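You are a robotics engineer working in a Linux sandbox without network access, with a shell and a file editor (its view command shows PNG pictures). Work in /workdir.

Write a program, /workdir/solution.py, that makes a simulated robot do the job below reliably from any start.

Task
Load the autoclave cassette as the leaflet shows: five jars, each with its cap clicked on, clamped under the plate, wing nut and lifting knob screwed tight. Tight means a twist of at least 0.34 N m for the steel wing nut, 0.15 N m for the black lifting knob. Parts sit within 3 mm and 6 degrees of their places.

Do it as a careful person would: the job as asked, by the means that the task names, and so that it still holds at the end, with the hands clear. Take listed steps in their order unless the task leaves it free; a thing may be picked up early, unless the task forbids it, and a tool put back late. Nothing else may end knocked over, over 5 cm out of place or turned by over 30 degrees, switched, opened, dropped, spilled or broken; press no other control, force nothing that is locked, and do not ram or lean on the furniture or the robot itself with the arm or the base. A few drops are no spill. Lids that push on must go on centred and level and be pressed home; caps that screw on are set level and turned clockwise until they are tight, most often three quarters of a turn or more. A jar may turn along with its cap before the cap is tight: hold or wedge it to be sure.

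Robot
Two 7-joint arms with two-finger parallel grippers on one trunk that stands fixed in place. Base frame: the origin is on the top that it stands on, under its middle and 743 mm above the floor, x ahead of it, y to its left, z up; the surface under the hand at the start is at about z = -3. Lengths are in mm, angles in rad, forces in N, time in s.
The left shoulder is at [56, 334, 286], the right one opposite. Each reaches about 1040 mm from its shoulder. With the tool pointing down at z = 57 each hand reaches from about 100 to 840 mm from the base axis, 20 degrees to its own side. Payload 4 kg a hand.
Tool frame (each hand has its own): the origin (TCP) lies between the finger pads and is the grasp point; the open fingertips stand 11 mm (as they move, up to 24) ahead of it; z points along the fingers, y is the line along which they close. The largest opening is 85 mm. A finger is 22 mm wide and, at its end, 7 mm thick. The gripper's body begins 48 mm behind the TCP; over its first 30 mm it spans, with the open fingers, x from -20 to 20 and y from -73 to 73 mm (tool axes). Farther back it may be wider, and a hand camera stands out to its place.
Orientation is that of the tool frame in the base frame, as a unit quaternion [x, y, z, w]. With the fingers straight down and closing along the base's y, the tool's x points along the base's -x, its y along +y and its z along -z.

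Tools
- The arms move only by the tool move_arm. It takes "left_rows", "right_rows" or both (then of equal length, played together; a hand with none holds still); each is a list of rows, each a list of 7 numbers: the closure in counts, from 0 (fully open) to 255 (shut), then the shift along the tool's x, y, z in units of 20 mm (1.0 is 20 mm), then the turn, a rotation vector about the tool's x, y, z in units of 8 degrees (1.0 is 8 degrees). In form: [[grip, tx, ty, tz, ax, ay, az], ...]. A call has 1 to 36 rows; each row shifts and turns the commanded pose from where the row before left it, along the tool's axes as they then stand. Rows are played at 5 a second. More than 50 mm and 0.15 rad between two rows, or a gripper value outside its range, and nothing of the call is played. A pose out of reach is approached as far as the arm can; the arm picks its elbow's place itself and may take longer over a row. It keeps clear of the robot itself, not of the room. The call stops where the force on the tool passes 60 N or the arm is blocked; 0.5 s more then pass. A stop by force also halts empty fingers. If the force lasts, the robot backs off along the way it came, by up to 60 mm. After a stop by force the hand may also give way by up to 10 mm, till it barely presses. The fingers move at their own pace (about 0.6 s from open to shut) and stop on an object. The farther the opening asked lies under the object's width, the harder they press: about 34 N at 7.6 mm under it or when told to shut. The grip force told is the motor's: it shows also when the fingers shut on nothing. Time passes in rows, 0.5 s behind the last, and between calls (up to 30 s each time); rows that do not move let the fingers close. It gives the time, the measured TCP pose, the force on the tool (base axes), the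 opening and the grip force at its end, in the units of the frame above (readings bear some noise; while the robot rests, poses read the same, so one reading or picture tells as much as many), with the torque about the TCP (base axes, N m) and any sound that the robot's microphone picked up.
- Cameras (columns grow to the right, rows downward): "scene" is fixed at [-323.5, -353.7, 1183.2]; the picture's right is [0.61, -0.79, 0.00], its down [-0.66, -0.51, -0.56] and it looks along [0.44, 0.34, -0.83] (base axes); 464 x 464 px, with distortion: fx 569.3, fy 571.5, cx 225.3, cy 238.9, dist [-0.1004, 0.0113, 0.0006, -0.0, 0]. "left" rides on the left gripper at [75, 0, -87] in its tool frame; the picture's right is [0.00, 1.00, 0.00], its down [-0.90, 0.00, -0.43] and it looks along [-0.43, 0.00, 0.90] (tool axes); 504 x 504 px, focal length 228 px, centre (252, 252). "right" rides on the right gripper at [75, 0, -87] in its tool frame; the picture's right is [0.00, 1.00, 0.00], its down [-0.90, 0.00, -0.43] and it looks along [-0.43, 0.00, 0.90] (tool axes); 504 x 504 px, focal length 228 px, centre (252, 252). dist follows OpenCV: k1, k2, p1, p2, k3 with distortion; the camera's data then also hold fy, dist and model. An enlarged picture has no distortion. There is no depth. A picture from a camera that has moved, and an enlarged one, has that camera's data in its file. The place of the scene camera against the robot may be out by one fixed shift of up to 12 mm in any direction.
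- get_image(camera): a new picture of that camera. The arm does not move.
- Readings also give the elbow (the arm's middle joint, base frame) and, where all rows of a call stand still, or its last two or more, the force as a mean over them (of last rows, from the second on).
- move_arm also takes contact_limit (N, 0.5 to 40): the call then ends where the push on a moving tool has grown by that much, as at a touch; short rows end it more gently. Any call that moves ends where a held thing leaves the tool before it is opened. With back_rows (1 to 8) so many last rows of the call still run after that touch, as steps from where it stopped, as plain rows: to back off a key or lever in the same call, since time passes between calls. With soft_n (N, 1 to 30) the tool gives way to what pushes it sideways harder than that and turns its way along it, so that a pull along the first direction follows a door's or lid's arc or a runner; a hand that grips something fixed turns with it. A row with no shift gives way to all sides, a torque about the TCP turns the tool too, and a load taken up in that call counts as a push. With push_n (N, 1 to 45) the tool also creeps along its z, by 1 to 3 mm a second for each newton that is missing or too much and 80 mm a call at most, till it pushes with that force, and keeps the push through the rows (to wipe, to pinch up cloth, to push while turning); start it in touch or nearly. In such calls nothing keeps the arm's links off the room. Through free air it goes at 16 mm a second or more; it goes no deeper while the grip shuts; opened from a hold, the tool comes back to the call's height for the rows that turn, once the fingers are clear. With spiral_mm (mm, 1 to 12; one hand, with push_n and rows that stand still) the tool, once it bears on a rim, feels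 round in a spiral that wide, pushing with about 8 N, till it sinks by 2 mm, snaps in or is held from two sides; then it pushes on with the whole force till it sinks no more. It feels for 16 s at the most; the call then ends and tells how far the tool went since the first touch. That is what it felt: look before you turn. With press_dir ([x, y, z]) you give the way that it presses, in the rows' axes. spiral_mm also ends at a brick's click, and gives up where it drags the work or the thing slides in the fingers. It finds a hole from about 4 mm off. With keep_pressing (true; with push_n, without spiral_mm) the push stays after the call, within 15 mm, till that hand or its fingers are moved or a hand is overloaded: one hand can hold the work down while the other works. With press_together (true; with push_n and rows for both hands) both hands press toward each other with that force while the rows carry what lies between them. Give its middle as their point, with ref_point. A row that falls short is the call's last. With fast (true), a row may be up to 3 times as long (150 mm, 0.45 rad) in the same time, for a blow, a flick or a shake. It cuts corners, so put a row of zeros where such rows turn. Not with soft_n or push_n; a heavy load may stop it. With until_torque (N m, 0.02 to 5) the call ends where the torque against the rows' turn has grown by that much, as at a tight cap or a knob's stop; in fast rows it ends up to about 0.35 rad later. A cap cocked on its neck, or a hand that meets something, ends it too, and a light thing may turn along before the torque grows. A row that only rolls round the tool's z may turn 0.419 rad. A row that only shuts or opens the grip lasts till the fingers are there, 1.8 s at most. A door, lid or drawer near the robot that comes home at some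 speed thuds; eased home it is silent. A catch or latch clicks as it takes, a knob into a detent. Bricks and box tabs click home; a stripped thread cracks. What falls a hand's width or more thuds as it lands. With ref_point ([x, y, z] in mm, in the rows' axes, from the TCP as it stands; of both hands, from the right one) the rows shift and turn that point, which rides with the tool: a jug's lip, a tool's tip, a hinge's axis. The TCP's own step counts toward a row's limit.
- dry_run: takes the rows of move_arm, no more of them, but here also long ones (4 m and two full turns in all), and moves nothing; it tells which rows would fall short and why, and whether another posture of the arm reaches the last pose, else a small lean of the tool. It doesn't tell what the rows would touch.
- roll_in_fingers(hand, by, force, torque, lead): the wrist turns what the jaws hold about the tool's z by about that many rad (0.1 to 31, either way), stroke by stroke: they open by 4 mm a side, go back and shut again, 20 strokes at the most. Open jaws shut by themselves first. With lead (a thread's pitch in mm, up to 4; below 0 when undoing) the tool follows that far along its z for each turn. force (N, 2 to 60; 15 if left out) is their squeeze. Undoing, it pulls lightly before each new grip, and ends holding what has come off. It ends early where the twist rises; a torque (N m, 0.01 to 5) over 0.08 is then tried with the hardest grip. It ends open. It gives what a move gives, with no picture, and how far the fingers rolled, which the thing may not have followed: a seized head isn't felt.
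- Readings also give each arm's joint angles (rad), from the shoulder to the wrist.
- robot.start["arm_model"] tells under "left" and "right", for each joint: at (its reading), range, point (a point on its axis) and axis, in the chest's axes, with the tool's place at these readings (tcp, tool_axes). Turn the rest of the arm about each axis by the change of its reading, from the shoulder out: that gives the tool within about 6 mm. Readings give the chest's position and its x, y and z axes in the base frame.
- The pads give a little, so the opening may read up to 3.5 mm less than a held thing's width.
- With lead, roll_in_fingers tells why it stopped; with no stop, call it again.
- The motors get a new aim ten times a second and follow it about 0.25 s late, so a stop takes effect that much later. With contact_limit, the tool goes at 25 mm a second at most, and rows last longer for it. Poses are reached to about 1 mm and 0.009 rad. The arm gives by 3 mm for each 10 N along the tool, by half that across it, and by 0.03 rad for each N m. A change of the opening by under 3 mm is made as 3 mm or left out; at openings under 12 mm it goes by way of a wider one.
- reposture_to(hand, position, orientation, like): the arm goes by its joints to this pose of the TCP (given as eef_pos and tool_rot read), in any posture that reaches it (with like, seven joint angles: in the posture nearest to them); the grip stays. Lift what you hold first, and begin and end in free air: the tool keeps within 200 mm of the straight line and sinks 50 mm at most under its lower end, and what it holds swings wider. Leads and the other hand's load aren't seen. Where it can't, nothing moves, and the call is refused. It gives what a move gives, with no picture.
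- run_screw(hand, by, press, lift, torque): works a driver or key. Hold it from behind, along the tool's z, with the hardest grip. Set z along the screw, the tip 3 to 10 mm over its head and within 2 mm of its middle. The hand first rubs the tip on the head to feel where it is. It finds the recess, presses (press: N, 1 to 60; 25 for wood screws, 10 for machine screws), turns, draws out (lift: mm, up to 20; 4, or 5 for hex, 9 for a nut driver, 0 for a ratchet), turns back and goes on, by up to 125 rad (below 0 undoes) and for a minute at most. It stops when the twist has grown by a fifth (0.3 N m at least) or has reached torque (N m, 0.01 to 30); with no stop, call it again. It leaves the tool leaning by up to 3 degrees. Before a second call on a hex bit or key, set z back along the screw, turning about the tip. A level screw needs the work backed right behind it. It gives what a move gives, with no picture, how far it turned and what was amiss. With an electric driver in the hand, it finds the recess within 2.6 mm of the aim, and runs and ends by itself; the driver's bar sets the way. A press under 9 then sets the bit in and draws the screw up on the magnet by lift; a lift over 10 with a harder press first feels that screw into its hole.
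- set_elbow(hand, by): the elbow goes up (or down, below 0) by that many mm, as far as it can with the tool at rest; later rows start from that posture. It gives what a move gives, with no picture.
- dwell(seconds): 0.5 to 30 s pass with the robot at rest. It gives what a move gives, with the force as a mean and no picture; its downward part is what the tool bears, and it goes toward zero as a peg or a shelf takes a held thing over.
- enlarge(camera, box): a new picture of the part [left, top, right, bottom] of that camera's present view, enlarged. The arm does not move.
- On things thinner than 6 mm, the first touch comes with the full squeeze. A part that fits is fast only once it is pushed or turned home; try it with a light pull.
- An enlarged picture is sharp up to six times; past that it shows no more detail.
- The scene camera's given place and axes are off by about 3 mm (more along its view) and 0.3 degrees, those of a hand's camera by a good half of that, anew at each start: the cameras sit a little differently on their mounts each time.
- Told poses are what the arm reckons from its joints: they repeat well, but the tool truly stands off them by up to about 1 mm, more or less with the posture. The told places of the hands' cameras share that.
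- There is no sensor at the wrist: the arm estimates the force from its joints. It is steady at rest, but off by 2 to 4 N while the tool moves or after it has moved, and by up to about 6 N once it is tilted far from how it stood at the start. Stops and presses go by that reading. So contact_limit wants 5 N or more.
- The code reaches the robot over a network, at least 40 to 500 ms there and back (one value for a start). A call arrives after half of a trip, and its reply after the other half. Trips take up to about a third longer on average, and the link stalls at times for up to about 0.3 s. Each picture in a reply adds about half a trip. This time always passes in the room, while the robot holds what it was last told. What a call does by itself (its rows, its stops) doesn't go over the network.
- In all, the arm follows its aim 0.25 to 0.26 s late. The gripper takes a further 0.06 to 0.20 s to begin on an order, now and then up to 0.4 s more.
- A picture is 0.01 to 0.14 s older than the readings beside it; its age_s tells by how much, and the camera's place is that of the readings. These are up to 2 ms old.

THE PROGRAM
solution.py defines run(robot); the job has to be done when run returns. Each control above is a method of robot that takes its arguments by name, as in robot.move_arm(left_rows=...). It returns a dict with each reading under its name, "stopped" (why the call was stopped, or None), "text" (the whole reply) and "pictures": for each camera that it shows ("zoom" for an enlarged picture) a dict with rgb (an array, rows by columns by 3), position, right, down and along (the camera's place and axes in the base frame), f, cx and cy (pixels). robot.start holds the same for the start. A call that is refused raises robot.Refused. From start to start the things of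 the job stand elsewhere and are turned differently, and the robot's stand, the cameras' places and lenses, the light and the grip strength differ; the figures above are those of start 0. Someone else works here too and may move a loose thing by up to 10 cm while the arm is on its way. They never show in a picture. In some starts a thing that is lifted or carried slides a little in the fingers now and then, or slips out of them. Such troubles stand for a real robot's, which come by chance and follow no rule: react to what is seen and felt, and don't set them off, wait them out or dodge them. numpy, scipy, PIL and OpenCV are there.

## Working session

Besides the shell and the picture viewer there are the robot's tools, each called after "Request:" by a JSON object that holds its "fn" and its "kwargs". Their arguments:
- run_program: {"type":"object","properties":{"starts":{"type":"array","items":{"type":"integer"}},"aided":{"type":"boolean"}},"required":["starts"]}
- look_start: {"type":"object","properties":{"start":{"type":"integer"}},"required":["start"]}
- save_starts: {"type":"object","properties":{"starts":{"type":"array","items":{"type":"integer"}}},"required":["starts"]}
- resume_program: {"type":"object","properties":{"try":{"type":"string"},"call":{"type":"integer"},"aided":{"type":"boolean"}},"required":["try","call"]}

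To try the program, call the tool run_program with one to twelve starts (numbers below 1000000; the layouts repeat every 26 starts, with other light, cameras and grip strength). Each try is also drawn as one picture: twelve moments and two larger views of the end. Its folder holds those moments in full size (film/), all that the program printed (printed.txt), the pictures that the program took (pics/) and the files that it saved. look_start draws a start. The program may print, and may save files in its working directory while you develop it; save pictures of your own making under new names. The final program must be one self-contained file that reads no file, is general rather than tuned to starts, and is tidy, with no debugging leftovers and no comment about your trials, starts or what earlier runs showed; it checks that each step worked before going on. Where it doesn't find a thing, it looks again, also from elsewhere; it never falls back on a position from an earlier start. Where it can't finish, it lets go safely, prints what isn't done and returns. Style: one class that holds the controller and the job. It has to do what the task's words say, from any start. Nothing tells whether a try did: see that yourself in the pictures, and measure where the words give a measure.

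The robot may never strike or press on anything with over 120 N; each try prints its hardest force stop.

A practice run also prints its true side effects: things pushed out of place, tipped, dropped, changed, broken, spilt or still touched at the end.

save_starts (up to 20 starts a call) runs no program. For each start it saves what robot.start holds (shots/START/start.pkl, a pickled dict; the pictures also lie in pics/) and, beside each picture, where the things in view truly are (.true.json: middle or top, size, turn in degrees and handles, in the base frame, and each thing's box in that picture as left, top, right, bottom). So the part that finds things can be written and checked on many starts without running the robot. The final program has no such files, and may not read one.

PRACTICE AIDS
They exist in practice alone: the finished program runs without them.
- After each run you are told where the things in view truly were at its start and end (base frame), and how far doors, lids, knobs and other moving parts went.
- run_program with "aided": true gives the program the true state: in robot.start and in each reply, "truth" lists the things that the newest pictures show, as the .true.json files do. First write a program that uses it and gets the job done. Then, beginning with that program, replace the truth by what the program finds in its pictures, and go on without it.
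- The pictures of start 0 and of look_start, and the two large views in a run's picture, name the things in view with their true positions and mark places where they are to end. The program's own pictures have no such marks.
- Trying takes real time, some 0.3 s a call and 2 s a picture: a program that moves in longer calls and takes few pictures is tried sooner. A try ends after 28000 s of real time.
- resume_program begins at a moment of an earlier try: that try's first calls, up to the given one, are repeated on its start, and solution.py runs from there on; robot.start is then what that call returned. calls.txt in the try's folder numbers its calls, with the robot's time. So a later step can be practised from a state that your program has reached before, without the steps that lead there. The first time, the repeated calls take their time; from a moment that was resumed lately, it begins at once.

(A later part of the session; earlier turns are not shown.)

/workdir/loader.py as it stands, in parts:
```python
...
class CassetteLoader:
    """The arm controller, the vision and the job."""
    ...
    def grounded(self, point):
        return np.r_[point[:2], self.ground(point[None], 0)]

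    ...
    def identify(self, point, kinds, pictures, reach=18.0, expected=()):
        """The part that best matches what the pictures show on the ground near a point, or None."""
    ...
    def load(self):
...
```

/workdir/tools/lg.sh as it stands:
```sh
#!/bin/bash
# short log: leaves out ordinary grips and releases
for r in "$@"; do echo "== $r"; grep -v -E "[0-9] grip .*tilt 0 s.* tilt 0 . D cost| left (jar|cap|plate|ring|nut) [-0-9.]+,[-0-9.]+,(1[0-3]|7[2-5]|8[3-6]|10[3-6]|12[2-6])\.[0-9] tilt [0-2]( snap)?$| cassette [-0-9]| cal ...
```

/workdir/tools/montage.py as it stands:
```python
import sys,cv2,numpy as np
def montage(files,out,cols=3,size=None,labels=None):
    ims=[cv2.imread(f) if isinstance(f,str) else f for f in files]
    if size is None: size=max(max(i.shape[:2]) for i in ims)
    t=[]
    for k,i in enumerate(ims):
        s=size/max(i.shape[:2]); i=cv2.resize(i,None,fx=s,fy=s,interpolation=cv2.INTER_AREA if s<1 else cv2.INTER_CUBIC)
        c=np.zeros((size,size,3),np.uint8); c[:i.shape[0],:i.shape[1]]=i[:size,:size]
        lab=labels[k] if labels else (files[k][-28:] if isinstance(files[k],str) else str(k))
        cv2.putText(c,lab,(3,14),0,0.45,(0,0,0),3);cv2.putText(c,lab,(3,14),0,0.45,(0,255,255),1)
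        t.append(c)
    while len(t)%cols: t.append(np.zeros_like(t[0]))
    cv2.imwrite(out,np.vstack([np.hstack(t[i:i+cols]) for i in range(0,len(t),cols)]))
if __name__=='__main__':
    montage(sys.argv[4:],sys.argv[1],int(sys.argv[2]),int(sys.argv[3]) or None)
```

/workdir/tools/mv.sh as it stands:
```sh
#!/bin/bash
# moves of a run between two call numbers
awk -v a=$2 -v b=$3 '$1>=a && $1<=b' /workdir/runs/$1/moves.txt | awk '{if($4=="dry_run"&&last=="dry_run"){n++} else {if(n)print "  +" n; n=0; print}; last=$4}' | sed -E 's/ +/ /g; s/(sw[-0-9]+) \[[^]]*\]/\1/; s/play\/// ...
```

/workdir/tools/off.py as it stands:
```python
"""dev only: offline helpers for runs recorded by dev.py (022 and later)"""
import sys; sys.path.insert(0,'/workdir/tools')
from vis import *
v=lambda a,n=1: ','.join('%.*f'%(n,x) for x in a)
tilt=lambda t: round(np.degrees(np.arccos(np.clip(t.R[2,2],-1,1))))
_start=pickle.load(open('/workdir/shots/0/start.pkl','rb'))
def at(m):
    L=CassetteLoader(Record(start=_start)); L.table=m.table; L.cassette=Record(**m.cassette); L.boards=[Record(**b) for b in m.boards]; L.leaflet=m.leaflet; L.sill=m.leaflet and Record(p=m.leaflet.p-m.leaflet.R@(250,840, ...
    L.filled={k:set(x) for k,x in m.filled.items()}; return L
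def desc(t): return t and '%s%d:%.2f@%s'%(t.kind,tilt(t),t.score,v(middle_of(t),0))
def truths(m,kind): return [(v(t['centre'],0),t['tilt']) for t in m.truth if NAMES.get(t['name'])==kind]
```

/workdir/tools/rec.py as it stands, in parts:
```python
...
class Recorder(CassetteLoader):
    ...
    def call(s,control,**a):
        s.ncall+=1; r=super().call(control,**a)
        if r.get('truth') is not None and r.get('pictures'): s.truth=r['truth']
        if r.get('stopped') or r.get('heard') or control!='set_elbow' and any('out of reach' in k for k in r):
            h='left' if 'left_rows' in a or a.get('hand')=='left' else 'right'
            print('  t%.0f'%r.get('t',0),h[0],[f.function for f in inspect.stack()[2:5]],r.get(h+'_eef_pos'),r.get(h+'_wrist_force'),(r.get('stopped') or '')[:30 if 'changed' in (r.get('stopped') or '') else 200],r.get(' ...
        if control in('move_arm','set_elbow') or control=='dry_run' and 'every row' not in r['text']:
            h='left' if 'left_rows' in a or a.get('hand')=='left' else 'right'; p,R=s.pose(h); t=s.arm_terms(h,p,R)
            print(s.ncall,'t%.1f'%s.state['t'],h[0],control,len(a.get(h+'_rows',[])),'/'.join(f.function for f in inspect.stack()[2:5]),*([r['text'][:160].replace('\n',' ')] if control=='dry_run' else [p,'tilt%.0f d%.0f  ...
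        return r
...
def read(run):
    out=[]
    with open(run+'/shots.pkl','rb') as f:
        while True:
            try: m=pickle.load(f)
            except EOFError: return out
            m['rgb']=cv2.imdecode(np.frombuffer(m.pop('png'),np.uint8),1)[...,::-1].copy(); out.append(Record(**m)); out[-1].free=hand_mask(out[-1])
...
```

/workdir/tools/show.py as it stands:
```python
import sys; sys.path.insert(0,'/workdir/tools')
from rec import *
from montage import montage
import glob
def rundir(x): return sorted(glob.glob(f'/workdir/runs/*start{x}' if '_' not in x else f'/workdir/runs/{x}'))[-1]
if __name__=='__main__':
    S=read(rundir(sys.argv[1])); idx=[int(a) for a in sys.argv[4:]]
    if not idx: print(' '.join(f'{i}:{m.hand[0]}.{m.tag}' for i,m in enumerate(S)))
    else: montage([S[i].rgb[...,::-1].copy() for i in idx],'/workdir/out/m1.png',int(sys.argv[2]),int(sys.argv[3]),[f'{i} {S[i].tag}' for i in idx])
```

```bash
cd /workdir && rm -f DROP; for s in 78 79 80 81 82 83 32 84 85 86; do W=150 N=60 tools/lg.sh 036_start$s | grep -v -E " chart .*missing \[\]$| steady .* True|left knob|grip knob|is loaded|^end" | sed -E 's/^t[0-9]+ //; s/ err [-0-9.,]+T/ ~T/; s/ [knpr][0-9]*:[0-9.]+//g; s/missing \[\]//'; done
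```

```text
== 036_start78
the cap has slipped out of the fingers
#274 NO PICK cap 149,226,-3
#285 AROUND 149,227,97 c17:0.93 
#325 grip cap 325,166,5T17 s1.12 ~T17 r D cost6 52.6 79.6
#383   seat 0.30,0.30,0.28 0.2,0.7,-0.0
#400 grip ring 88,-255,-3T0 s1.40 ~T0 r - cost36 22.7 26.7
the ring has slipped out of the fingers
#406 NO PICK ring 88,-255,-3
#414 AROUND 121,-216,88 
#429 grip ring 88,-227,-3T0 s1.38 l D cost11 23.8 35.1
the nut has slipped out of the fingers
#460 NO PICK nut 113,-122,-3
#476 AROUND 114,-122,108 
#654 nut turns 6.28 sd 0.07 10:0.40 8:0.35 8:0.56 8:0.39 8:0.10 8:0.49 8:0.48 8:0.69
the knob has slipped out of the fingers
#672 NO PICK knob 186,-211,18
#681 AROUND 238,-271,99 
#698 NO GRIP knob 248,-287,39T180 s1.12 ~T180 l - cost71 44.3 0.1
#699 NO PICK knob 248,-287,39
#713 AROUND 249,-287,22 
#753 TURN OVER left right
#929 knob turns 4.87 sd 0.05 3:0.01 3:0.15 3:0.11 3:0.17 3:0.14 3:0.21 3:0.18 3:0.49
== 036_start79
#129   held -0.01,-0.00,0.02,0.22,0.19,0.19 moved -4.6,-8.3,4.8 15deg ~T0 mine 15
the jar has slipped out of the fingers
#139 AROUND 319,38,229 c164:0.89 
#179 NO GRIP jar 220,173,-4T0 s0.63 ~T0 r D cost0 68.4 0.1
#180 NO PICK jar 220,173,-4
#191 AROUND 220,173,31 c164:0.89 
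the cap has slipped out of the fingers
#283 NO PICK cap 168,82,-3
#291 AROUND 169,82,98 c164:0.89 
#315   left cap 428.3,-51.7,65.4T0
#321   PRESS 45.0 {} 428.5,-51.2,109.4 ['snap']
#349   left cap 363.2,-23.8,67.8T1
#355   PRESS 45.0 {} 364.5,-24.7,108.8 ['snap']
#380   left cap 314.3,-74.6,65.8T1
#386   PRESS 45.0 {} 315.1,-73.6,109.1 ['snap']
#412   left cap 348.4,-137.8,65.1T1
#418   PRESS 45.0 {} 349.7,-137.8,108.8 ['snap']
#431 grip cap 510,54,4T16 s1.18 ~T16 l D cost3 50.7 31.3
#444   left cap 417.6,-124.0,62.0T1
#450   PRESS 45.0 {} 418.9,-124.3,108.9 ['snap']
the plate has slipped out of the fingers
#469 NO PICK plate 371,-364,4
#481 AROUND 365,-355,112 
#526   held 0.75,0.74,0.74,0.73,0.70,0.69 moved 0.8,0.2,2.9 0deg ~T0 mine 0
#531   PRESS 8.0 {'spiral_mm': 4.0} 373.1,-79.3,130.7 []
#534   left ring 372.7,-79.9,102.2T1
#550 grip nut 168,-490,-4T0 s0.77 ~T0 r - cost32 18.0 54.0
the nut has slipped out of the fingers
#569 AROUND 226,-45,23 missing ['nut']
#569 SEARCH
#647 grip nut 206,-450,4T0 s0.68 ~T0 r - cost32 18.0 54.0
#656   left nut 472.5,-192.5,-0.2T0
#826 nut turns 6.30 sd 0.05 25:0.04 25:0.18 20:0.36 8:0.39 8:0.45 8:0.47 8:0.54 8:0.72
the knob has slipped out of the fingers
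#849 NO PICK knob 149,-307,10
#857 AROUND 160,-228,90 
#1088 knob turns 4.85 sd 0.04 20:0.12 3:0.19 3:0.15 3:0.17 3:0.27 3:0.29 3:0.27 3:0.52
== 036_start80
#107   held -0.04,-0.05,-0.04,0.15,0.15,0.16 moved 0.0,0.0,0.0 0deg ~T0 mine 0
the jar has slipped out of the fingers
#117 AROUND 327,57,229 j102:0.96 
#220 grip jar 487,-0,22T90 s1.07 ~T90 l - cost70 50.8 34.4
#228   left jar 241.5,-145.3,33.2T90
#244 grip jar 242,-145,30T90 s1.18 ~T90 r - cost38 50.8 34.4
#247   held 0.72,0.72,0.71,0.48,0.60,0.46 moved -0.9,-0.4,1.2 0deg ~T90 mine 90
#253   left jar 259.6,137.4,-0.6T0
#289 grip cap 191,262,3T8 s1.03 ~T0 r D cost7 51.6 27.8
#294   held 0.52,0.64,0.53,0.75,0.76,0.73 moved -0.6,-0.3,-0.8 8deg ~T8 mine 8
the plate has slipped out of the fingers
#416 NO PICK plate 405,-212,4
#427 AROUND 405,-212,111 
#445   seat 0.35,0.35,0.55 -0.8,-0.1,-0.0
the nut has slipped out of the fingers
#495 NO PICK nut 150,-152,-4
#506 AROUND 150,-152,108 
#521 grip nut 158,-154,4T91 s0.58 ~T90 l - cost41 50.8 34.7
#529   left nut 266.2,-162.2,11.9T32
#699 nut turns 6.22 sd 0.05 25:0.11 31:0.10 25:0.26 15:0.30 11:0.18 11:0.38 8:0.60 8:0.72
the knob has slipped out of the fingers
#722 NO PICK knob 122,-88,9
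#730 AROUND 121,-87,103 
#1002 knob turns 4.87 sd 0.04 3:0.06 3:0.11 3:0.06 3:0.15 3:0.18 3:0.14 3:0.22 3:0.67
== 036_start81
#179   held -0.01,-0.00,-0.01,0.13,0.10,0.16 moved 0.0,0.0,0.0 0deg ~T0 mine 0
the jar has slipped out of the fingers
#189 AROUND 180,38,229 
#230 grip jar 38,451,-4T0 s1.01 ~T0 l - cost29 50.7 90.7
#239   left jar 378.6,362.5,8.2T0
#333   held 0.65,0.65,0.67,0.69,0.68,0.69 moved -0.6,0.0,2.1 2deg ~T0 mine 2
#387   seat 0.52,0.52,0.68 0.2,-1.6,-0.0
the plate has slipped out of the fingers
#416 NO PICK plate 372,-152,4
#427 AROUND 370,-152,111 
#445   seat 0.29,0.29,0.66 -0.0,0.7,-0.0
#463 NO GRIP ring 131,-2,-4T0 s1.34 ~T0 r D cost6 42.2 0.1
#464 NO PICK ring 131,-2,-4
#472 AROUND 131,-2,2 
#494   PRESS 8.0 {'spiral_mm': 4.0} 302.0,88.1,130.8 []
#509 grip nut 354,-338,-4T0 s0.68 ~T0 r - cost34 16.7 91.7
the nut has slipped out of the fingers
#515 NO PICK nut 354,-338,-4
#519 AROUND 362,-312,104 
#533 NO GRIP nut 329,-329,5T90 s0.50 ~T90 r - cost96 64.3 0.1
#534 NO PICK nut 329,-329,5
#538 AROUND 320,-336,4 
#556 NO GRIP nut 320,-331,4T90 s0.51 ~T90 l - cost96 64.9 0.0
#557 NO PICK nut 320,-331,4
#564 AROUND 327,-339,5 
#577 grip nut 324,-346,-4T0 s0.59 ~T0 r - cost37 16.7 91.7
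#585   left nut 374.5,-209.9,8.1T0
#609   seat 0.57,0.57,0.58 -1.5,0.4,0.0
#763 nut turns 6.30 sd 0.05 25:0.10 25:0.42 8:0.30 8:0.10 12:0.32 10:0.55 8:0.52 8:0.55
the knob has slipped out of the fingers
#787 NO PICK knob 179,-333,9
#797 AROUND 193,-304,105 
#1045 knob turns 4.86 sd 0.04 3:0.14 3:0.09 3:0.12 3:0.13 3:0.12 3:0.28 3:0.21 3:0.41
== 036_start82
#191 grip jar 54,447,-7T0 s0.98 ~T0 l - cost29 50.8 97.2
#200   left jar 381.8,270.3,8.5T0
the jar has slipped out of the fingers
#218 NO PICK jar 383,269,1
#226 AROUND 383,269,156 c12:1.19 
the cap has slipped out of the fingers
#294 NO PICK cap 239,238,1
#305 AROUND 240,238,99 c12:1.17 
#393 grip cap 135,262,-2T12 s1.28 ~T12 r D cost16 52.0 77.0
the plate has slipped out of the fingers
#423 NO PICK plate 448,-231,1
#431 AROUND 448,-231,109 
#448   held 0.45,0.49,0.50,0.48,0.45,0.42 moved -1.8,0.3,2.2 1deg ~T0 mine 1
#449   seat 0.28,0.28,0.50 0.4,-1.0,0.0
#453   PRESS 8.0 {'spiral_mm': 4.0} 333.1,73.7,114.7 []
the ring has slipped out of the fingers
#478 NO PICK ring 165,-134,-7
#489 AROUND 166,-134,96 
the nut has slipped out of the fingers
#533 NO PICK nut 310,-73,-7
#541 AROUND 310,-74,103 
#711 nut turns 6.31 sd 0.05 10:0.26 10:0.25 14:0.37 8:0.53 8:0.22 8:-0.02 17:0.54 8:0.73
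the knob has slipped out of the fingers
#734 NO PICK knob 327,-225,14
#749 AROUND 241,-202,86 
#966 knob turns 4.87 sd 0.06 3:0.04 3:0.09 3:0.13 1:0.26 3:0.20 3:0.09 3:0.20 3:1.34
== 036_start83
#105   held -0.09,-0.07,-0.07,0.10,0.09,0.10 moved 0.0,0.0,0.0 0deg ~T0 mine 0
the jar has slipped out of the fingers
#115 AROUND 340,105,229 c11:1.15 
#205   caught? 30.0 16.2 False
#209   held 0.74,0.74,0.74,0.73,0.74,0.51 moved 0.8,0.0,4.2 0deg ~T0 mine 0
#226 NO GRIP jar 72,445,-3T0 s1.02 ~T0 l - cost29 68.5 0.0
#227 NO PICK jar 72,445,-3
#236 AROUND 71,445,32 c11:1.15 
#272 grip cap 507,232,2T13 s1.22 ~T12 l D cost8 50.8 38.1
the plate has slipped out of the fingers
#396 NO PICK plate 424,-180,5
#407 AROUND 423,-180,113 
#424   held 0.61,0.62,0.63,0.61,0.54,0.62 moved 0.1,0.2,1.8 0deg ~T0 mine 0
#425   seat 0.31,0.31,0.48 -0.0,1.1,-0.0
#459   held 0.53,0.58,0.57,0.56,0.59,0.58 moved -2.4,-0.1,3.1 0deg ~T0 mine 0
#464   PRESS 8.0 {'spiral_mm': 4.0} 362.1,68.6,133.4 []
#467   left ring 361.8,70.5,102.2T0
#482 grip nut 297,-350,-3T0 s0.71 ~T0 l - cost31 18.1 64.0
#490   left nut 277.8,-202.7,7.0T0
the nut has slipped out of the fingers
#508 NO PICK nut 277,-203,5
#520 AROUND 277,-203,115 
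#532 grip nut 278,-202,5T0 s0.72 ~T0 r - cost30 18.1 64.7
#540   left nut 336.4,-141.6,8.1T0
#559   seat 0.55,0.56,0.68 -0.2,1.5,-0.0
#708 nut turns 6.27 sd 0.08 25:0.36 8:0.43 8:0.39 8:0.14 8:-0.01 23:0.42 8:0.49 8:0.69
the knob has slipped out of the fingers
#731 NO PICK knob 254,-140,19
#739 AROUND 251,-73,105 
#777 TURN OVER left right
#784   held 0.72,0.72,0.71,0.72,0.70,0.69 moved -0.2,0.3,1.8 0deg ~T0 mine 0
#964 knob turns 4.89 sd 0.07 3:0.15 3:0.24 3:0.14 3:0.13 3:0.09 3:0.14 3:0.19 3:0.48
== 036_start32
#268 grip cap 160,123,3T9 s1.18 ~T9 r D cost2 51.1 78.6
#357   seat 0.34,0.34,0.60 -0.1,0.1,0.0
#397 grip nut 218,-140,-2T0 s0.66 ~T0 l - cost38 18.0 80.9
#405   left nut 445.9,-100.0,-0.5T0
#578 nut turns 6.18 sd 0.09 21:0.16 11:0.15 22:0.30 11:0.42 8:0.46 8:0.48 8:0.44 8:0.69
#840 knob turns 4.88 sd 0.06 3:0.08 3:0.04 3:0.13 3:0.19 3:0.08 3:0.25 3:0.36 3:0.58
== 036_start84
#251   held 0.69,0.68,0.69,0.70,0.57,0.68 moved -0.3,-0.1,2.2 2deg ~T0 mine 2
#258   left cap 297.4,41.4,71.9T0 snap
#270 grip cap 158,123,4T11 s1.24 ~T10 r D cost7 51.3 52.0
#275   held 0.71,0.66,0.69,0.60,0.61,0.63 moved 0.2,-0.6,0.8 2deg ~T4 mine 2
#353   seat 0.34,0.34,0.57 -0.3,0.2,0.0
#380   PRESS 8.0 {'spiral_mm': 4.0} 314.2,-10.6,130.4 []
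#395 grip nut 218,-142,-1T0 s0.79 ~T0 l - cost33 17.9 66.1
#403   left nut 169.9,-24.1,-0.7T0
#421   seat 0.65,0.65,0.70 -4.9,7.1,-0.0
#575 nut turns 6.20 sd 0.06 31:0.03 25:-0.05 25:0.06 25:0.14 24:0.33 9:0.37 8:0.60 8:0.77
#853 knob turns 4.87 sd 0.06 3:0.05 3:0.10 1:0.13 3:0.11 3:0.16 3:0.23 3:0.12 3:1.09
== 036_start85
#240 NO GRIP cap 185,-120,-0T0 s1.14 ~T0 l D cost0 66.0 0.0
#241 NO PICK cap 185,-120,-0
#249 AROUND 185,-120,6 c10:1.11 
#273   left cap 414.1,-9.8,69.4T1 snap
#285 grip cap 190,38,4T10 s1.14 ~T10 l D cost4 52.0 54.3
#320   left cap 313.3,-65.6,71.9T0 snap
#338   held 0.65,0.61,0.32,0.62,0.58,0.54 moved -0.4,-0.7,-2.2 1deg ~T3 mine 1
#345   left cap 363.3,-111.2,70.8T0 snap
#366   seat 0.33,0.33,0.54 0.5,-0.8,0.0
#406 grip nut 306,-452,7T6 s0.66 ~T0 r - cost29 17.9 78.5
#409   held 0.58,0.58,0.16,0.63,0.62,0.61 moved -0.3,0.2,0.3 3deg ~T0 mine 3
#414   left nut 401.3,-383.0,7.6T0
#581 nut turns 6.26 sd 0.05 25:-0.00 9:-0.05 25:0.11 25:0.38 8:0.20 8:-0.07 19:0.49 8:0.66
#837 knob turns 4.88 sd 0.04 3:0.04 3:0.12 3:0.16 3:0.09 3:0.23 3:0.22 3:0.30 3:0.52
== 036_start86
#87 chart 0.64 sill 0.90 0.79,0.91 missing ['jar']
#87 SEARCH
#260 grip jar 558,290,47T110 s0.74 ~T49 r - cost46 50.0 70.3
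#263   held 0.31,0.34,0.29,0.45,0.33,0.35 moved 0.1,0.4,3.2 9deg ~T49 mine 119
#269   left jar 249.1,131.8,32.6T90
#283 grip jar 187,139,22T92 s1.01 ~T90 r - cost78 50.3 70.6
#295   left jar 213.9,131.9,69.3T180
#307 grip jar 213,133,66T173 s0.88 ~T180 r - cost71 51.1 71.9
#315   held 0.65,0.65,0.50,0.66,0.66,0.63 moved 0.5,0.0,2.5 2deg ~T90 mine 99
#316 REFUSED reposture_to it found no way there; nothing moved
#322 TURN OVER right right
#332   left jar 214.4,131.7,71.1T180
#344 grip jar 208,136,65T173 s0.91 ~T180 r - cost71 50.7 71.7
#352   held 0.65,0.61,0.52,0.65,0.65,0.64 moved 0.4,-0.0,2.1 3deg ~T90 mine 99
#353 REFUSED reposture_to it found no way there; nothing moved
#359 TURN OVER right right
#369   left jar 214.9,130.7,71.4T180
#381 grip jar 210,135,65T173 s0.91 ~T180 r - cost71 50.7 71.4
#389   held 0.66,0.64,0.63,0.74,0.72,0.65 moved 0.5,0.4,2.4 2deg ~T93 mine 98
#390 REFUSED reposture_to it found no way there; nothing moved
#396 TURN OVER right right
#406   left jar 213.6,131.2,70.3T180
#418 grip jar 212,137,66T173 s0.90 ~T180 r - cost71 51.4 71.6
#427 REFUSED reposture_to it found no way there; nothing moved
#433 TURN OVER right right
#442   left jar 215.4,132.9,73.2T180
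#454 grip jar 219,137,65T180 s0.80 ~T180 r - cost71 50.3 70.0
#462   held 0.54,0.41,0.35,0.61,0.61,0.63 moved 0.9,0.2,1.4 0deg ~T90 mine 90
#469 grip jar 400,68,346T90 s0.80 ~T90 l D cost-1 50.7 71.3
#471   left jar 401.0,67.5,351.6T90
#477 TURN OVER right left
#484   seat 0.52,0.52 1.7,0.5,0.0
#682   seat 0.32,0.32,0.62 0.8,-0.3,-0.0
#705   seat 0.62,0.63,0.57 -0.3,-1.8,-0.0
#883 nut turns 6.22 sd 0.08 19:0.14 24:0.33 9:0.42 8:0.43 8:0.43 8:0.48 8:0.55 8:0.66
#902   held 0.52,0.51,0.50,0.72,0.71,0.71 moved -0.8,0.2,1.0 3deg ~T89 mine 89
#954   seat 0.45,0.45,0.52 -1.7,0.6,0.0
#1123 knob turns 4.87 sd 0.05 3:0.10 3:0.13 3:0.08 3:0.15 3:0.14 3:0.15 3:0.20 3:0.65
```

```bash
cd /workdir && W=120 tools/mv.sh 036_start79 175 179; W=120 tools/mv.sh 036_start81 459 463; W=120 tools/mv.sh 036_start85 236 240; W=120 tools/mv.sh 036_start83 222 226; W=120 tools/mv.sh 036_start78 694 698; grep "'grip'" runs/036_start*/stops.txt | cut -c10-200; grep -v -E "'sink'|'press'|'calibrate'|'set_down'|'steady'|'caught'|'grip'|'click_cap'|'jaws'" runs/036_start*/stops.txt | cut -c14-230 | head -30
```

```text
175 t214.9 r set_elbow 0 raise_elbow/follow/travel [219.6 172.9 140.5] tilt0 d552 b72 roll-6 sw-10 [1.1, 0.6, -0.2, 1.4,
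176 t219.1 r 18 play/lower [219.6 173.1 62.6] tilt0 d535 b72 roll-6 sw-10 [1.1, 0.7, -0.2, 1.5, 0.1, 0.8, -0.2]
177 t220.5 r 1 play/jaws [219.5 173.2 62.8] tilt0 d535 b72 roll-6 sw-10 [1.1, 0.7, -0.2, 1.5, 0.1, 0.8, -0.2]
178 t221.7 r 1 play/jaws [219.5 173.2 62.8] tilt0 d535 b72 roll-6 sw-10 [1.1, 0.7, -0.2, 1.5, 0.1, 0.8, -0.2]
179 t222.8 r 2 play/grip [219.8 173.3 142. ] tilt0 d552 b72 roll-6 sw-10 [1.1, 0.6, -0.2, 1.4, 0.1, 1.0, -0.2]
459 t572.7 r 3 play/follow [130.3 -1.9 88.1] tilt0 d355 b78 roll-33 sw-1 [1.3, 0.4, 0.0, 2.1, -0.0, 0.5, -0.5]
460 t576.3 r 15 play/lower [131.1 -1.8 21. ] tilt0 d340 b78 roll-33 sw-1 [1.3, 0.6, 0.0, 2.2, -0.0, 0.3, -0.5]
461 t577.5 r 1 play/jaws [131. -1.7 21.3] tilt0 d340 b78 roll-33 sw-1 [1.3, 0.6, 0.0, 2.2, -0.0, 0.3, -0.5]
462 t578.4 r 1 play/jaws [131. -1.7 21.3] tilt0 d339 b78 roll-33 sw-1 [1.3, 0.6, 0.0, 2.2, -0.0, 0.3, -0.5]
463 t579.4 r 2 play/grip [130.7 -1.9 88.6] tilt0 d354 b78 roll-33 sw-0 [1.3, 0.4, 0.0, 2.1, -0.0, 0.5, -0.5]
238 t350.9 l 3 play/follow [ 184.7 -119.5 90. ] tilt0 d480 b-75 roll-5 sw19 [0.9, 0.6, -0.4, 1.7, 0.4, 0.8, -0.2]
239 t355.2 l 16 play/lower [ 184.7 -120. 27.9] tilt1 d468 b-75 roll-5 sw18 [1.0, 0.7, -0.4, 1.7, 0.4, 0.6, -0.3]
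240 t356.3 l 2 play/grip [ 184.2 -120.1 88.9] tilt0 d479 b-75 roll-5 sw19 [0.9, 0.6, -0.4, 1.7, 0.4, 0.8, -0.2]
224 t295.0 l 3 play/follow [ 94. 485.4 128.7] tilt30 d331 b70 roll-8 sw-17 [-0.6, 0.4, 0.7, 2.2, -0.1, 1.0, 0.4]
225 t298.7 l 18 play/lower [ 80.1 460.4 80. ] tilt30 d290 b70 roll-9 sw-20 [-0.7, 0.5, 0.6, 2.4, -0.2, 0.7, 0.5]
226 t299.9 l 2 play/grip [ 94.3 485.8 128.7] tilt30 d329 b69 roll-8 sw-18 [-0.6, 0.4, 0.7, 2.2, -0.1, 1.0, 0.4]
694 t886.3 l 3 play/follow [ 248.6 -288. 101. ] tilt0 d658 b-73 roll3 sw10 [1.2, 0.9, -0.1, 0.9, 0.1, 1.2, -0.1]
695 t890.1 l 16 play/lower [ 248.7 -287.9 30.5] tilt0 d649 b-73 roll3 sw9 [1.2, 1.0, -0.1, 0.9, 0.1, 1.0, -0.1]
696 t891.8 l 1 play/jaws [ 248.8 -288. 30.8] tilt0 d649 b-73 roll3 sw9 [1.2, 1.0, -0.1, 0.9, 0.1, 1.0, -0.1]
697 t893.1 l 1 play/jaws [ 248.8 -287.9 30.8] tilt0 d648 b-73 roll3 sw9 [1.2, 1.0, -0.1, 0.9, 0.1, 1.0, -0.1]
698 t894.9 l 2 play/grip [ 249.2 -287.6 101.1] tilt0 d658 b-73 roll3 sw10 [1.2, 0.9, -0.1, 0.9, 0.1, 1.2, -0.1]
t32/stops.txt:  t37 r ['play', 'play', 'lower'] [319.9, -16.9, 164.7] [-0.5, 0.8, 1.9] stopped in row 10 (right hand)  
t32/stops.txt:  t81 l ['play', 'play', 'lower'] [318.5, -16.4, 164.5] [-1.4, 1.2, 2.7] stopped in row 11 (left hand):  
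t32/stops.txt:  t144 l ['play', 'play', 'lower'] [368.1, -50.8, 76.9] [-0.3, 0.6, -0.2] stopped in row 8 (left hand):   
t32/stops.txt:  t172 l ['play', 'play', 'lower'] [366.3, 19.7, 77.0] [-0.9, 0.7, 0.9] stopped in row 9 (left hand):   
t32/stops.txt:  t198 l ['play', 'play', 'lower'] [299.8, 39.9, 77.5] [-1.4, 0.4, 1.8] stopped in row 9 (left hand):   
t32/stops.txt:  t233 r ['play', 'play', 'lower'] [260.8, -17.8, 77.9] [-1.4, -0.4, 0.1] stopped in row 9 (right hand):  
t32/stops.txt:  t262 r ['play', 'play', 'lower'] [302.8, -76.1, 77.6] [0.0, -2.0, 0.2] stopped in row 9 (right hand):  
t32/stops.txt:  t292 r ['play', 'play', 'lower'] [369.6, -52.1, 96.3] [-1.0, 0.4, 2.5] stopped in row 13 (right hand)  
t32/stops.txt:  t324 r ['play', 'play', 'lower'] [367.9, 19.0, 96.8] [-1.1, -1.9, 2.9] stopped in row 14 (right hand)  
t32/stops.txt:  t356 r ['play', 'play', 'lower'] [303.6, 39.2, 96.3] [-2.0, -1.1, 3.0] stopped in row 14 (right hand)  
t32/stops.txt:  t396 l ['play', 'play', 'lower'] [260.2, -17.3, 96.9] [-1.2, 1.2, 2.7] stopped in row 14 (left hand):  
t32/stops.txt:  t432 l ['play', 'play', 'lower'] [301.3, -74.5, 97.9] [-0.7, -0.2, 3.6] stopped in row 15 (left hand):  
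t32/stops.txt:  t466 l ['play', 'play', 'lower'] [319.4, -16.6, 113.6] [-1.5, 0.7, -1.9] stopped in row 14 (left hand):  
t32/stops.txt:  t494 l ['play', 'play', 'lower'] [319.4, -17.8, 129.6] [-1.9, 0.0, 2.8] stopped in row 9 (left hand):   
t32/stops.txt:  t520 l ['play', 'play', 'lower'] [445.9, -99.7, 30.7] [-1.2, 1.7, 0.0] stopped in row 14 (left hand):  
t32/stops.txt:  t547 l ['play', 'play', 'lower'] [319.0, -16.3, 149.7] [-0.7, -0.5, 2.2] stopped in row 4 (left hand):   
t32/stops.txt:  t567 r ['play', 'play', 'lower'] [333.8, -98.3, 111.1] [-0.2, -0.5, 3.5] stopped in row 9 (right hand):  
t32/stops.txt:  t791 l ['play', 'play', 'lower'] [243.7, -198.0, 35.5] [-1.4, -0.5, 0.7] stopped in row 14 (left hand):  
t32/stops.txt:  t842 l ['play', 'play', 'lower'] [286.0, -198.2, 41.7] [-3.5, 3.1, 2.0] stopped in row 15 (left hand):  
t32/stops.txt:  t871 l ['play', 'play', 'lower'] [319.1, -16.1, 180.4] [-4.2, 0.4, 2.9] stopped in row 11 (left hand):  
t32/stops.txt:  t877 l ['play', 'play', 'lower'] [320.0, -15.2, 179.8] [-4.5, 6.2, -1.0] stopped in row 4 (left hand):   
t78/stops.txt:  t47 r ['play', 'play', 'lower'] [328.3, 1.1, 162.7] [0.5, 2.0, 1.1] stopped in row 12 (right hand)  
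t78/stops.txt:  t88 l ['play', 'play', 'lower'] [328.4, 0.9, 162.7] [-0.2, -0.4, 1.4] stopped in row 9 (left hand):   
t78/stops.txt:  t147 l ['play', 'play', 'lower'] [383.2, 24.3, 75.9] [-0.8, -1.1, -2.6] stopped in row 9 (left hand):   
t78/stops.txt:  t174 l ['play', 'play', 'lower'] [322.7, 60.0, 75.2] [-1.6, -0.1, -2.1] stopped in row 9 (left hand):   
t78/stops.txt:  t204 l ['play', 'play', 'lower'] [270.4, 14.9, 75.4] [0.0, -1.5, -0.7] stopped in row 9 (left hand):   
t78/stops.txt:  t232 l ['play', 'play', 'lower'] [296.5, -50.9, 74.9] [-0.3, -0.7, -1.6] stopped in row 8 (left hand):   
t78/stops.txt:  t261 l ['play', 'play', 'lower'] [367.9, -44.4, 74.4] [-0.5, -1.7, -1.1] stopped in row 9 (left hand):   
t78/stops.txt:  t289 l ['play', 'play', 'lower'] [384.0, 23.3, 94.2] [-0.8, -2.0, 1.8] stopped in row 15 (left hand):  
t78/stops.txt:  t320 l ['play', 'play', 'lower'] [324.4, 59.9, 94.9] [-1.2, 0.3, 1.5] stopped in row 13 (left hand):  
```

```bash
cd /workdir && python tools/show.py 036_start86 0 0 | sed -E 's/ (jar|cap)//g' | tr ' ' '\n' | awk -F: '{if($2!=l){printf "%s ",$0}; l=$2}' | cut -c 1-520; python - <<'E'
import json,glob
for f in glob.glob('/workdir/shots/8/pics/*scene*.true.json')+glob.glob('/workdir/shots/8/*scene*.true.json'):
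    T=json.load(open(f)); T=T if isinstance(T,list) else T.get('things',T)
    print([(t['centre'],t['tilt']) for t in T if 'paste jar' in t['name'] and 'board' not in t['name']])
E
```

```text
0:r.survey 1:r.calib 5:r.survey 21:l.calib 25:l.survey 31:r.search 55:l.search 71:l.pick 74:l.held 75:l.cassette 76:l.pick 79:l.held 80:l.cassette 81:r.pick 84:r.held 85:r.cassette 86:r.pick 89:r.held 90:r.cassette 91:r.pick 94:r.held 95:r.pick 98:r.held 99:r.pick 102:r.held 104:r.pick 107:r.held 109:r.pick 112:r.held 114:r.pick 117:r.held 119:r.pick 122:r.held 123:l.held 124:l.cassette 125:l.pick 128:l.held 129:l.cassette 130:r.pick 133:r.held 134:r.cassette 135:r.pick 138:r.held 139:r.cassette 140:r.pick 143:r.he
[([420.0, 503.0, 29.0], 0), ([567.0, 129.0, 29.0], 0), ([226.0, 229.0, 37.0], 0), ([185.0, 104.0, 29.0], 0), ([524.0, 286.0, 29.0], 0)]
```

```bash
cd /workdir && sed -i "s/\[f.function for f in inspect.stack()\[2:5\]\]/[f.function for f in inspect.stack()[2:7] if f.function!='play'][:3]/; s/'\/'.join(f.function for f in inspect.stack()\[2:5\])/'\/'.join([f.function for f in inspect.stack()[2:7] if f.function!='play'][:2])/" tools/rec.py; for x in 79:179 81:463 85:240 83:226 78:698; do grep -A8 "#${x#*:} NO GRIP" runs/036_start${x%:*}/log.txt | grep -i "grip" | head -2| cut -c1-90; done; grep -E "^  t(5[0-9][0-9]) " runs/036_start84/stops.txt | cut -c1-150; grep -E "#(39|40|41|42)" runs/036_start84/log.txt | cut -c1-120;  python tools/show.py 036_start86 4 300 91 92 93 94 97 100 101 102
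```

```text
t223 #179 NO GRIP jar 220,173,-4 tilt 0 s0.63 err -3.9,-62.9,-0.5 tilt 0 r D cost0 68.4 0.
t251 #203 grip jar 304,242,4 tilt 0 s1.21 err 0.4,-0.6,-0.6 tilt 0 l D cost6 50.4 53.1
t579 #463 NO GRIP ring 131,-2,-4 tilt 0 s1.34 err -0.3,-0.8,-0.3 tilt 0 r D cost6 42.2 0.1
t598 #484 grip ring 131,-2,-4 tilt 0 s1.35 err -0.0,0.2,-0.4 tilt 0 r D cost10 22.1 25.4
t356 #240 NO GRIP cap 185,-120,-0 tilt 0 s1.14 err 0.1,0.0,0.4 tilt 0 l D cost0 66.0 0.0
t380 #261 grip cap 248,-129,-0 tilt 0 s1.15 err 0.4,0.4,0.4 tilt 0 l D cost1 52.0 47.1
t300 #226 NO GRIP jar 72,445,-3 tilt 0 s1.02 err -0.4,0.0,0.1 tilt 0 l - cost29 68.5 0.0
t325 #248 grip jar 29,499,-3 tilt 0 s0.91 err -0.2,-0.5,-0.1 tilt 0 l D cost12 50.8 64.5
t895 #698 NO GRIP knob 248,-287,39 tilt 180 s1.12 err -0.6,0.6,-0.3 tilt 180 l - cost71 44
t934 #729 grip knob 274,-198,39 tilt 180 s1.15 err -0.1,0.3,-0.5 tilt 180 l - cost70 27.7 
  t500 l ['play', 'play', 'lower'] [319.5, -18.7, 165.3] [-0.7, -0.7, 0.8] stopped in row 9 (left hand):   
  t521 l ['play', 'play', 'lower'] [314.5, -10.6, 129.3] [1.8, -2.8, 1.0] stopped in row 2 (left hand):   
  t546 l ['play', 'play', 'lower'] [168.5, -24.5, 27.0] [-1.5, 0.3, 2.4] stopped in row 14 (left hand):  
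  t574 l ['play', 'play', 'lower'] [314.6, -10.8, 149.6] [0.0, 0.1, 1.3] stopped in row 4 (left hand):   
  t589 r ['play', 'play', 'lower'] [327.6, -90.5, 111.2] [1.8, -1.3, 2.6] stopped in row 11 (right hand)  
t538 #395 grip nut 218,-142,-1 tilt 0 s0.79 err 0.4,-0.6,0.2 tilt 0 l - cost33 17.9 66.1
t548 #403   left nut 169.9,-24.1,-0.7 tilt 0
t561 #415 grip nut 170,-24,-1 tilt 0 s0.73 err -0.2,-0.2,0.2 tilt 0 l D cost11 17.9 66.6
t565 #421   seat 0.65,0.65,0.70 -4.9,7.1,-0.0
```

View /workdir/out/m1.png

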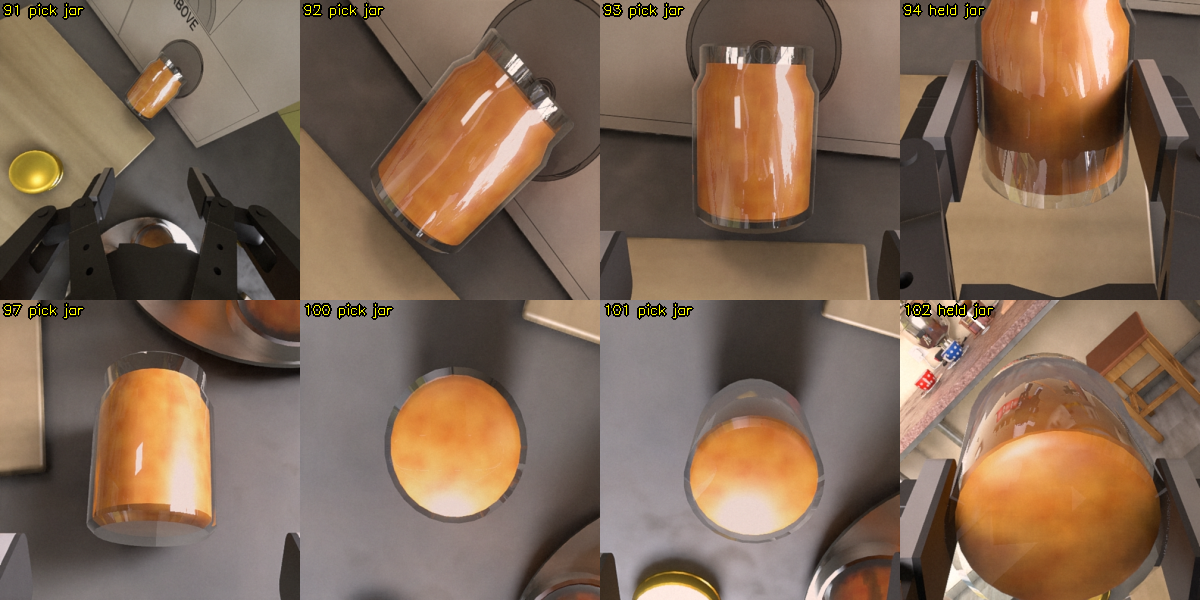

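```bash
cd /workdir && cat > /tmp/t2.py <<'E'
import sys; sys.path.insert(0,'/workdir/tools')
from off import *
import loader
S=read(rundir('036_start86'))
F=[]; old=CassetteLoader.settle
def st(s,g,p): r=old(s,g,p); F.append(r); return r
CassetteLoader.settle=st
for a,b in ((5,31),(92,93),(92,94),(96,97),(96,98),(100,101),(100,102),(105,107),(120,122)):
    L=at(S[max(a,92)]); P=S[a:b]; m=S[max(a,92)]; F.clear()
    T=min([t for t in m.truth if NAMES.get(t['name'])=='jar'],key=lambda t:np.linalg.norm(t['centre']-m.point))
    t=L.identify(L.grounded(m.point),['jar'],P)
    F.sort(key=lambda f:-f.score); o=[f for f in F if f.R[:,2]@F[0].R[:,2]<0][:1]
    print(a,b,v(T['centre'],0),T['tilt'],'|',*['%s ax%s e%.2f c%.2f'%(desc(f),v(f.R[:,2]),f.edges,f.colour) for f in F[:1]+o],flush=True)
E
python /tmp/t2.py; cat tools/vis.py | head -30
```

```text
5 31 533,287,34 49 | jar113:0.63@528,288,27 ax-0.9,-0.1,-0.4 e0.49 c0.48 jar69:0.54@534,289,26 ax0.9,0.1,0.4 e0.41 c0.54
92 93 533,287,34 49 | jar105:0.68@529,286,29 ax-0.9,-0.2,-0.3 e0.38 c0.72 jar95:0.63@537,286,24 ax1.0,0.1,-0.1 e0.37 c0.57
92 94 533,287,34 49 | jar99:0.53@539,287,26 ax1.0,0.2,-0.2 e0.29 c0.63 jar171:0.46@529,285,29 ax-0.1,-0.0,-1.0 e0.33 c0.64
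96 97 221,141,20 90 | jar94:0.96@222,140,20 ax1.0,0.0,-0.1 e0.62 c0.71 jar81:0.50@217,140,21 ax-1.0,-0.1,0.2 e0.30 c0.57
96 98 221,141,20 90 | jar91:1.01@222,140,20 ax1.0,0.0,-0.0 e0.61 c0.79 jar80:0.52@217,140,22 ax-1.0,-0.1,0.2 e0.29 c0.63
100 101 214,132,29 180 | jar180:1.13@214,133,30 ax-0.0,0.0,-1.0 e0.89 c0.65 jar9:0.64@214,134,36 ax0.0,-0.2,1.0 e0.38 c0.67
100 102 214,132,29 180 | jar173:0.88@217,131,31 ax0.1,-0.1,-1.0 e0.70 c0.58 jar12:0.52@215,131,40 ax-0.1,0.2,1.0 e0.41 c0.56
105 107 208,135,29 180 | jar173:0.92@211,133,31 ax0.1,-0.1,-1.0 e0.74 c0.57 jar13:0.59@209,133,40 ax-0.1,0.2,1.0 e0.46 c0.58
120 122 218,136,29 180 | jar180:0.80@219,137,30 ax0.0,-0.0,-1.0 e0.62 c0.55 jar15:0.57@216,135,39 ax0.3,0.1,1.0 e0.38 c0.68
"""dev only: recorded runs with calibrated cameras; overlays"""
from show import *
import loader, time
def true_cassette(S):
    b=next(t for m in S for t in m.truth if 'cassette base' in t['name']); return Record(kind='dots',p=np.array([*b['centre'][:2],b['foot_top_z'][0]]),R=turn(UP,(b['yaw']-90)*DEG))
def calibrated(run,verbose=False):
    S=read(rundir(run)); C=true_cassette(S); corr={}
    if any(m.corr.any() for m in S): return S
    for h in HANDS:
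        P=[analyse(Record(**vars(m))) for m in S if m.tag=='calib' and m.hand==h]
        F=[refine(scan([C],[m],12,2)[0],[m],[4,4,4,1e-4,1e-4,.05],3)[0] for m in P]; t=changed(F[0],p=np.mean([f.p for f in F],0))
        t,c=refine(t,P,[9,9,9,.002,.002,.1],6,camera_spread=[2,2,2,.005,.005,.005])
        c[:3]+=(C.p[2]-t.p[2])*UP@P[0].R; corr[h]=c
        if verbose: print(run,h,(t.p-C.p).round(2),(rotvec(t.R@C.R.T)/DEG).round(2),c[:3].round(2),(c[3:]/DEG).round(2),round(t.edges,2))
    return [corrected(m,corr[m.hand]) for m in S]
def world(S):
    L=Record(); T={}
    for m in S:
        for t in m.truth:
            if t['name'] not in NAMES and 'centre' in t: T.setdefault(t['name'],t)
    load_world(L,list(T.values())); return L
def overlay(m,things,scale=1):
    im=cv2.resize((m.rgb[...,::-1]*(0.6+0.4*m.free[...,None])+[0,0,60]*(1-m.free[...,None])).astype(np.uint8),None,fx=scale,fy=scale)
    for t in things:
        for u,v in (project(m,contour(t,m)[0])+.5)*scale-.5: cv2.circle(im,(int(np.clip(u,-99,9999)*16),int(np.clip(v,-99,9999)*16)),22,(255,0,0) if t.kind in('jar','cap','plate','board') else (0,255,0),-1,cv2.LINE_AA,4)
    return im
RUNS=['019_start28','021_start30','021_start33','021_start38','021_start43']
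```

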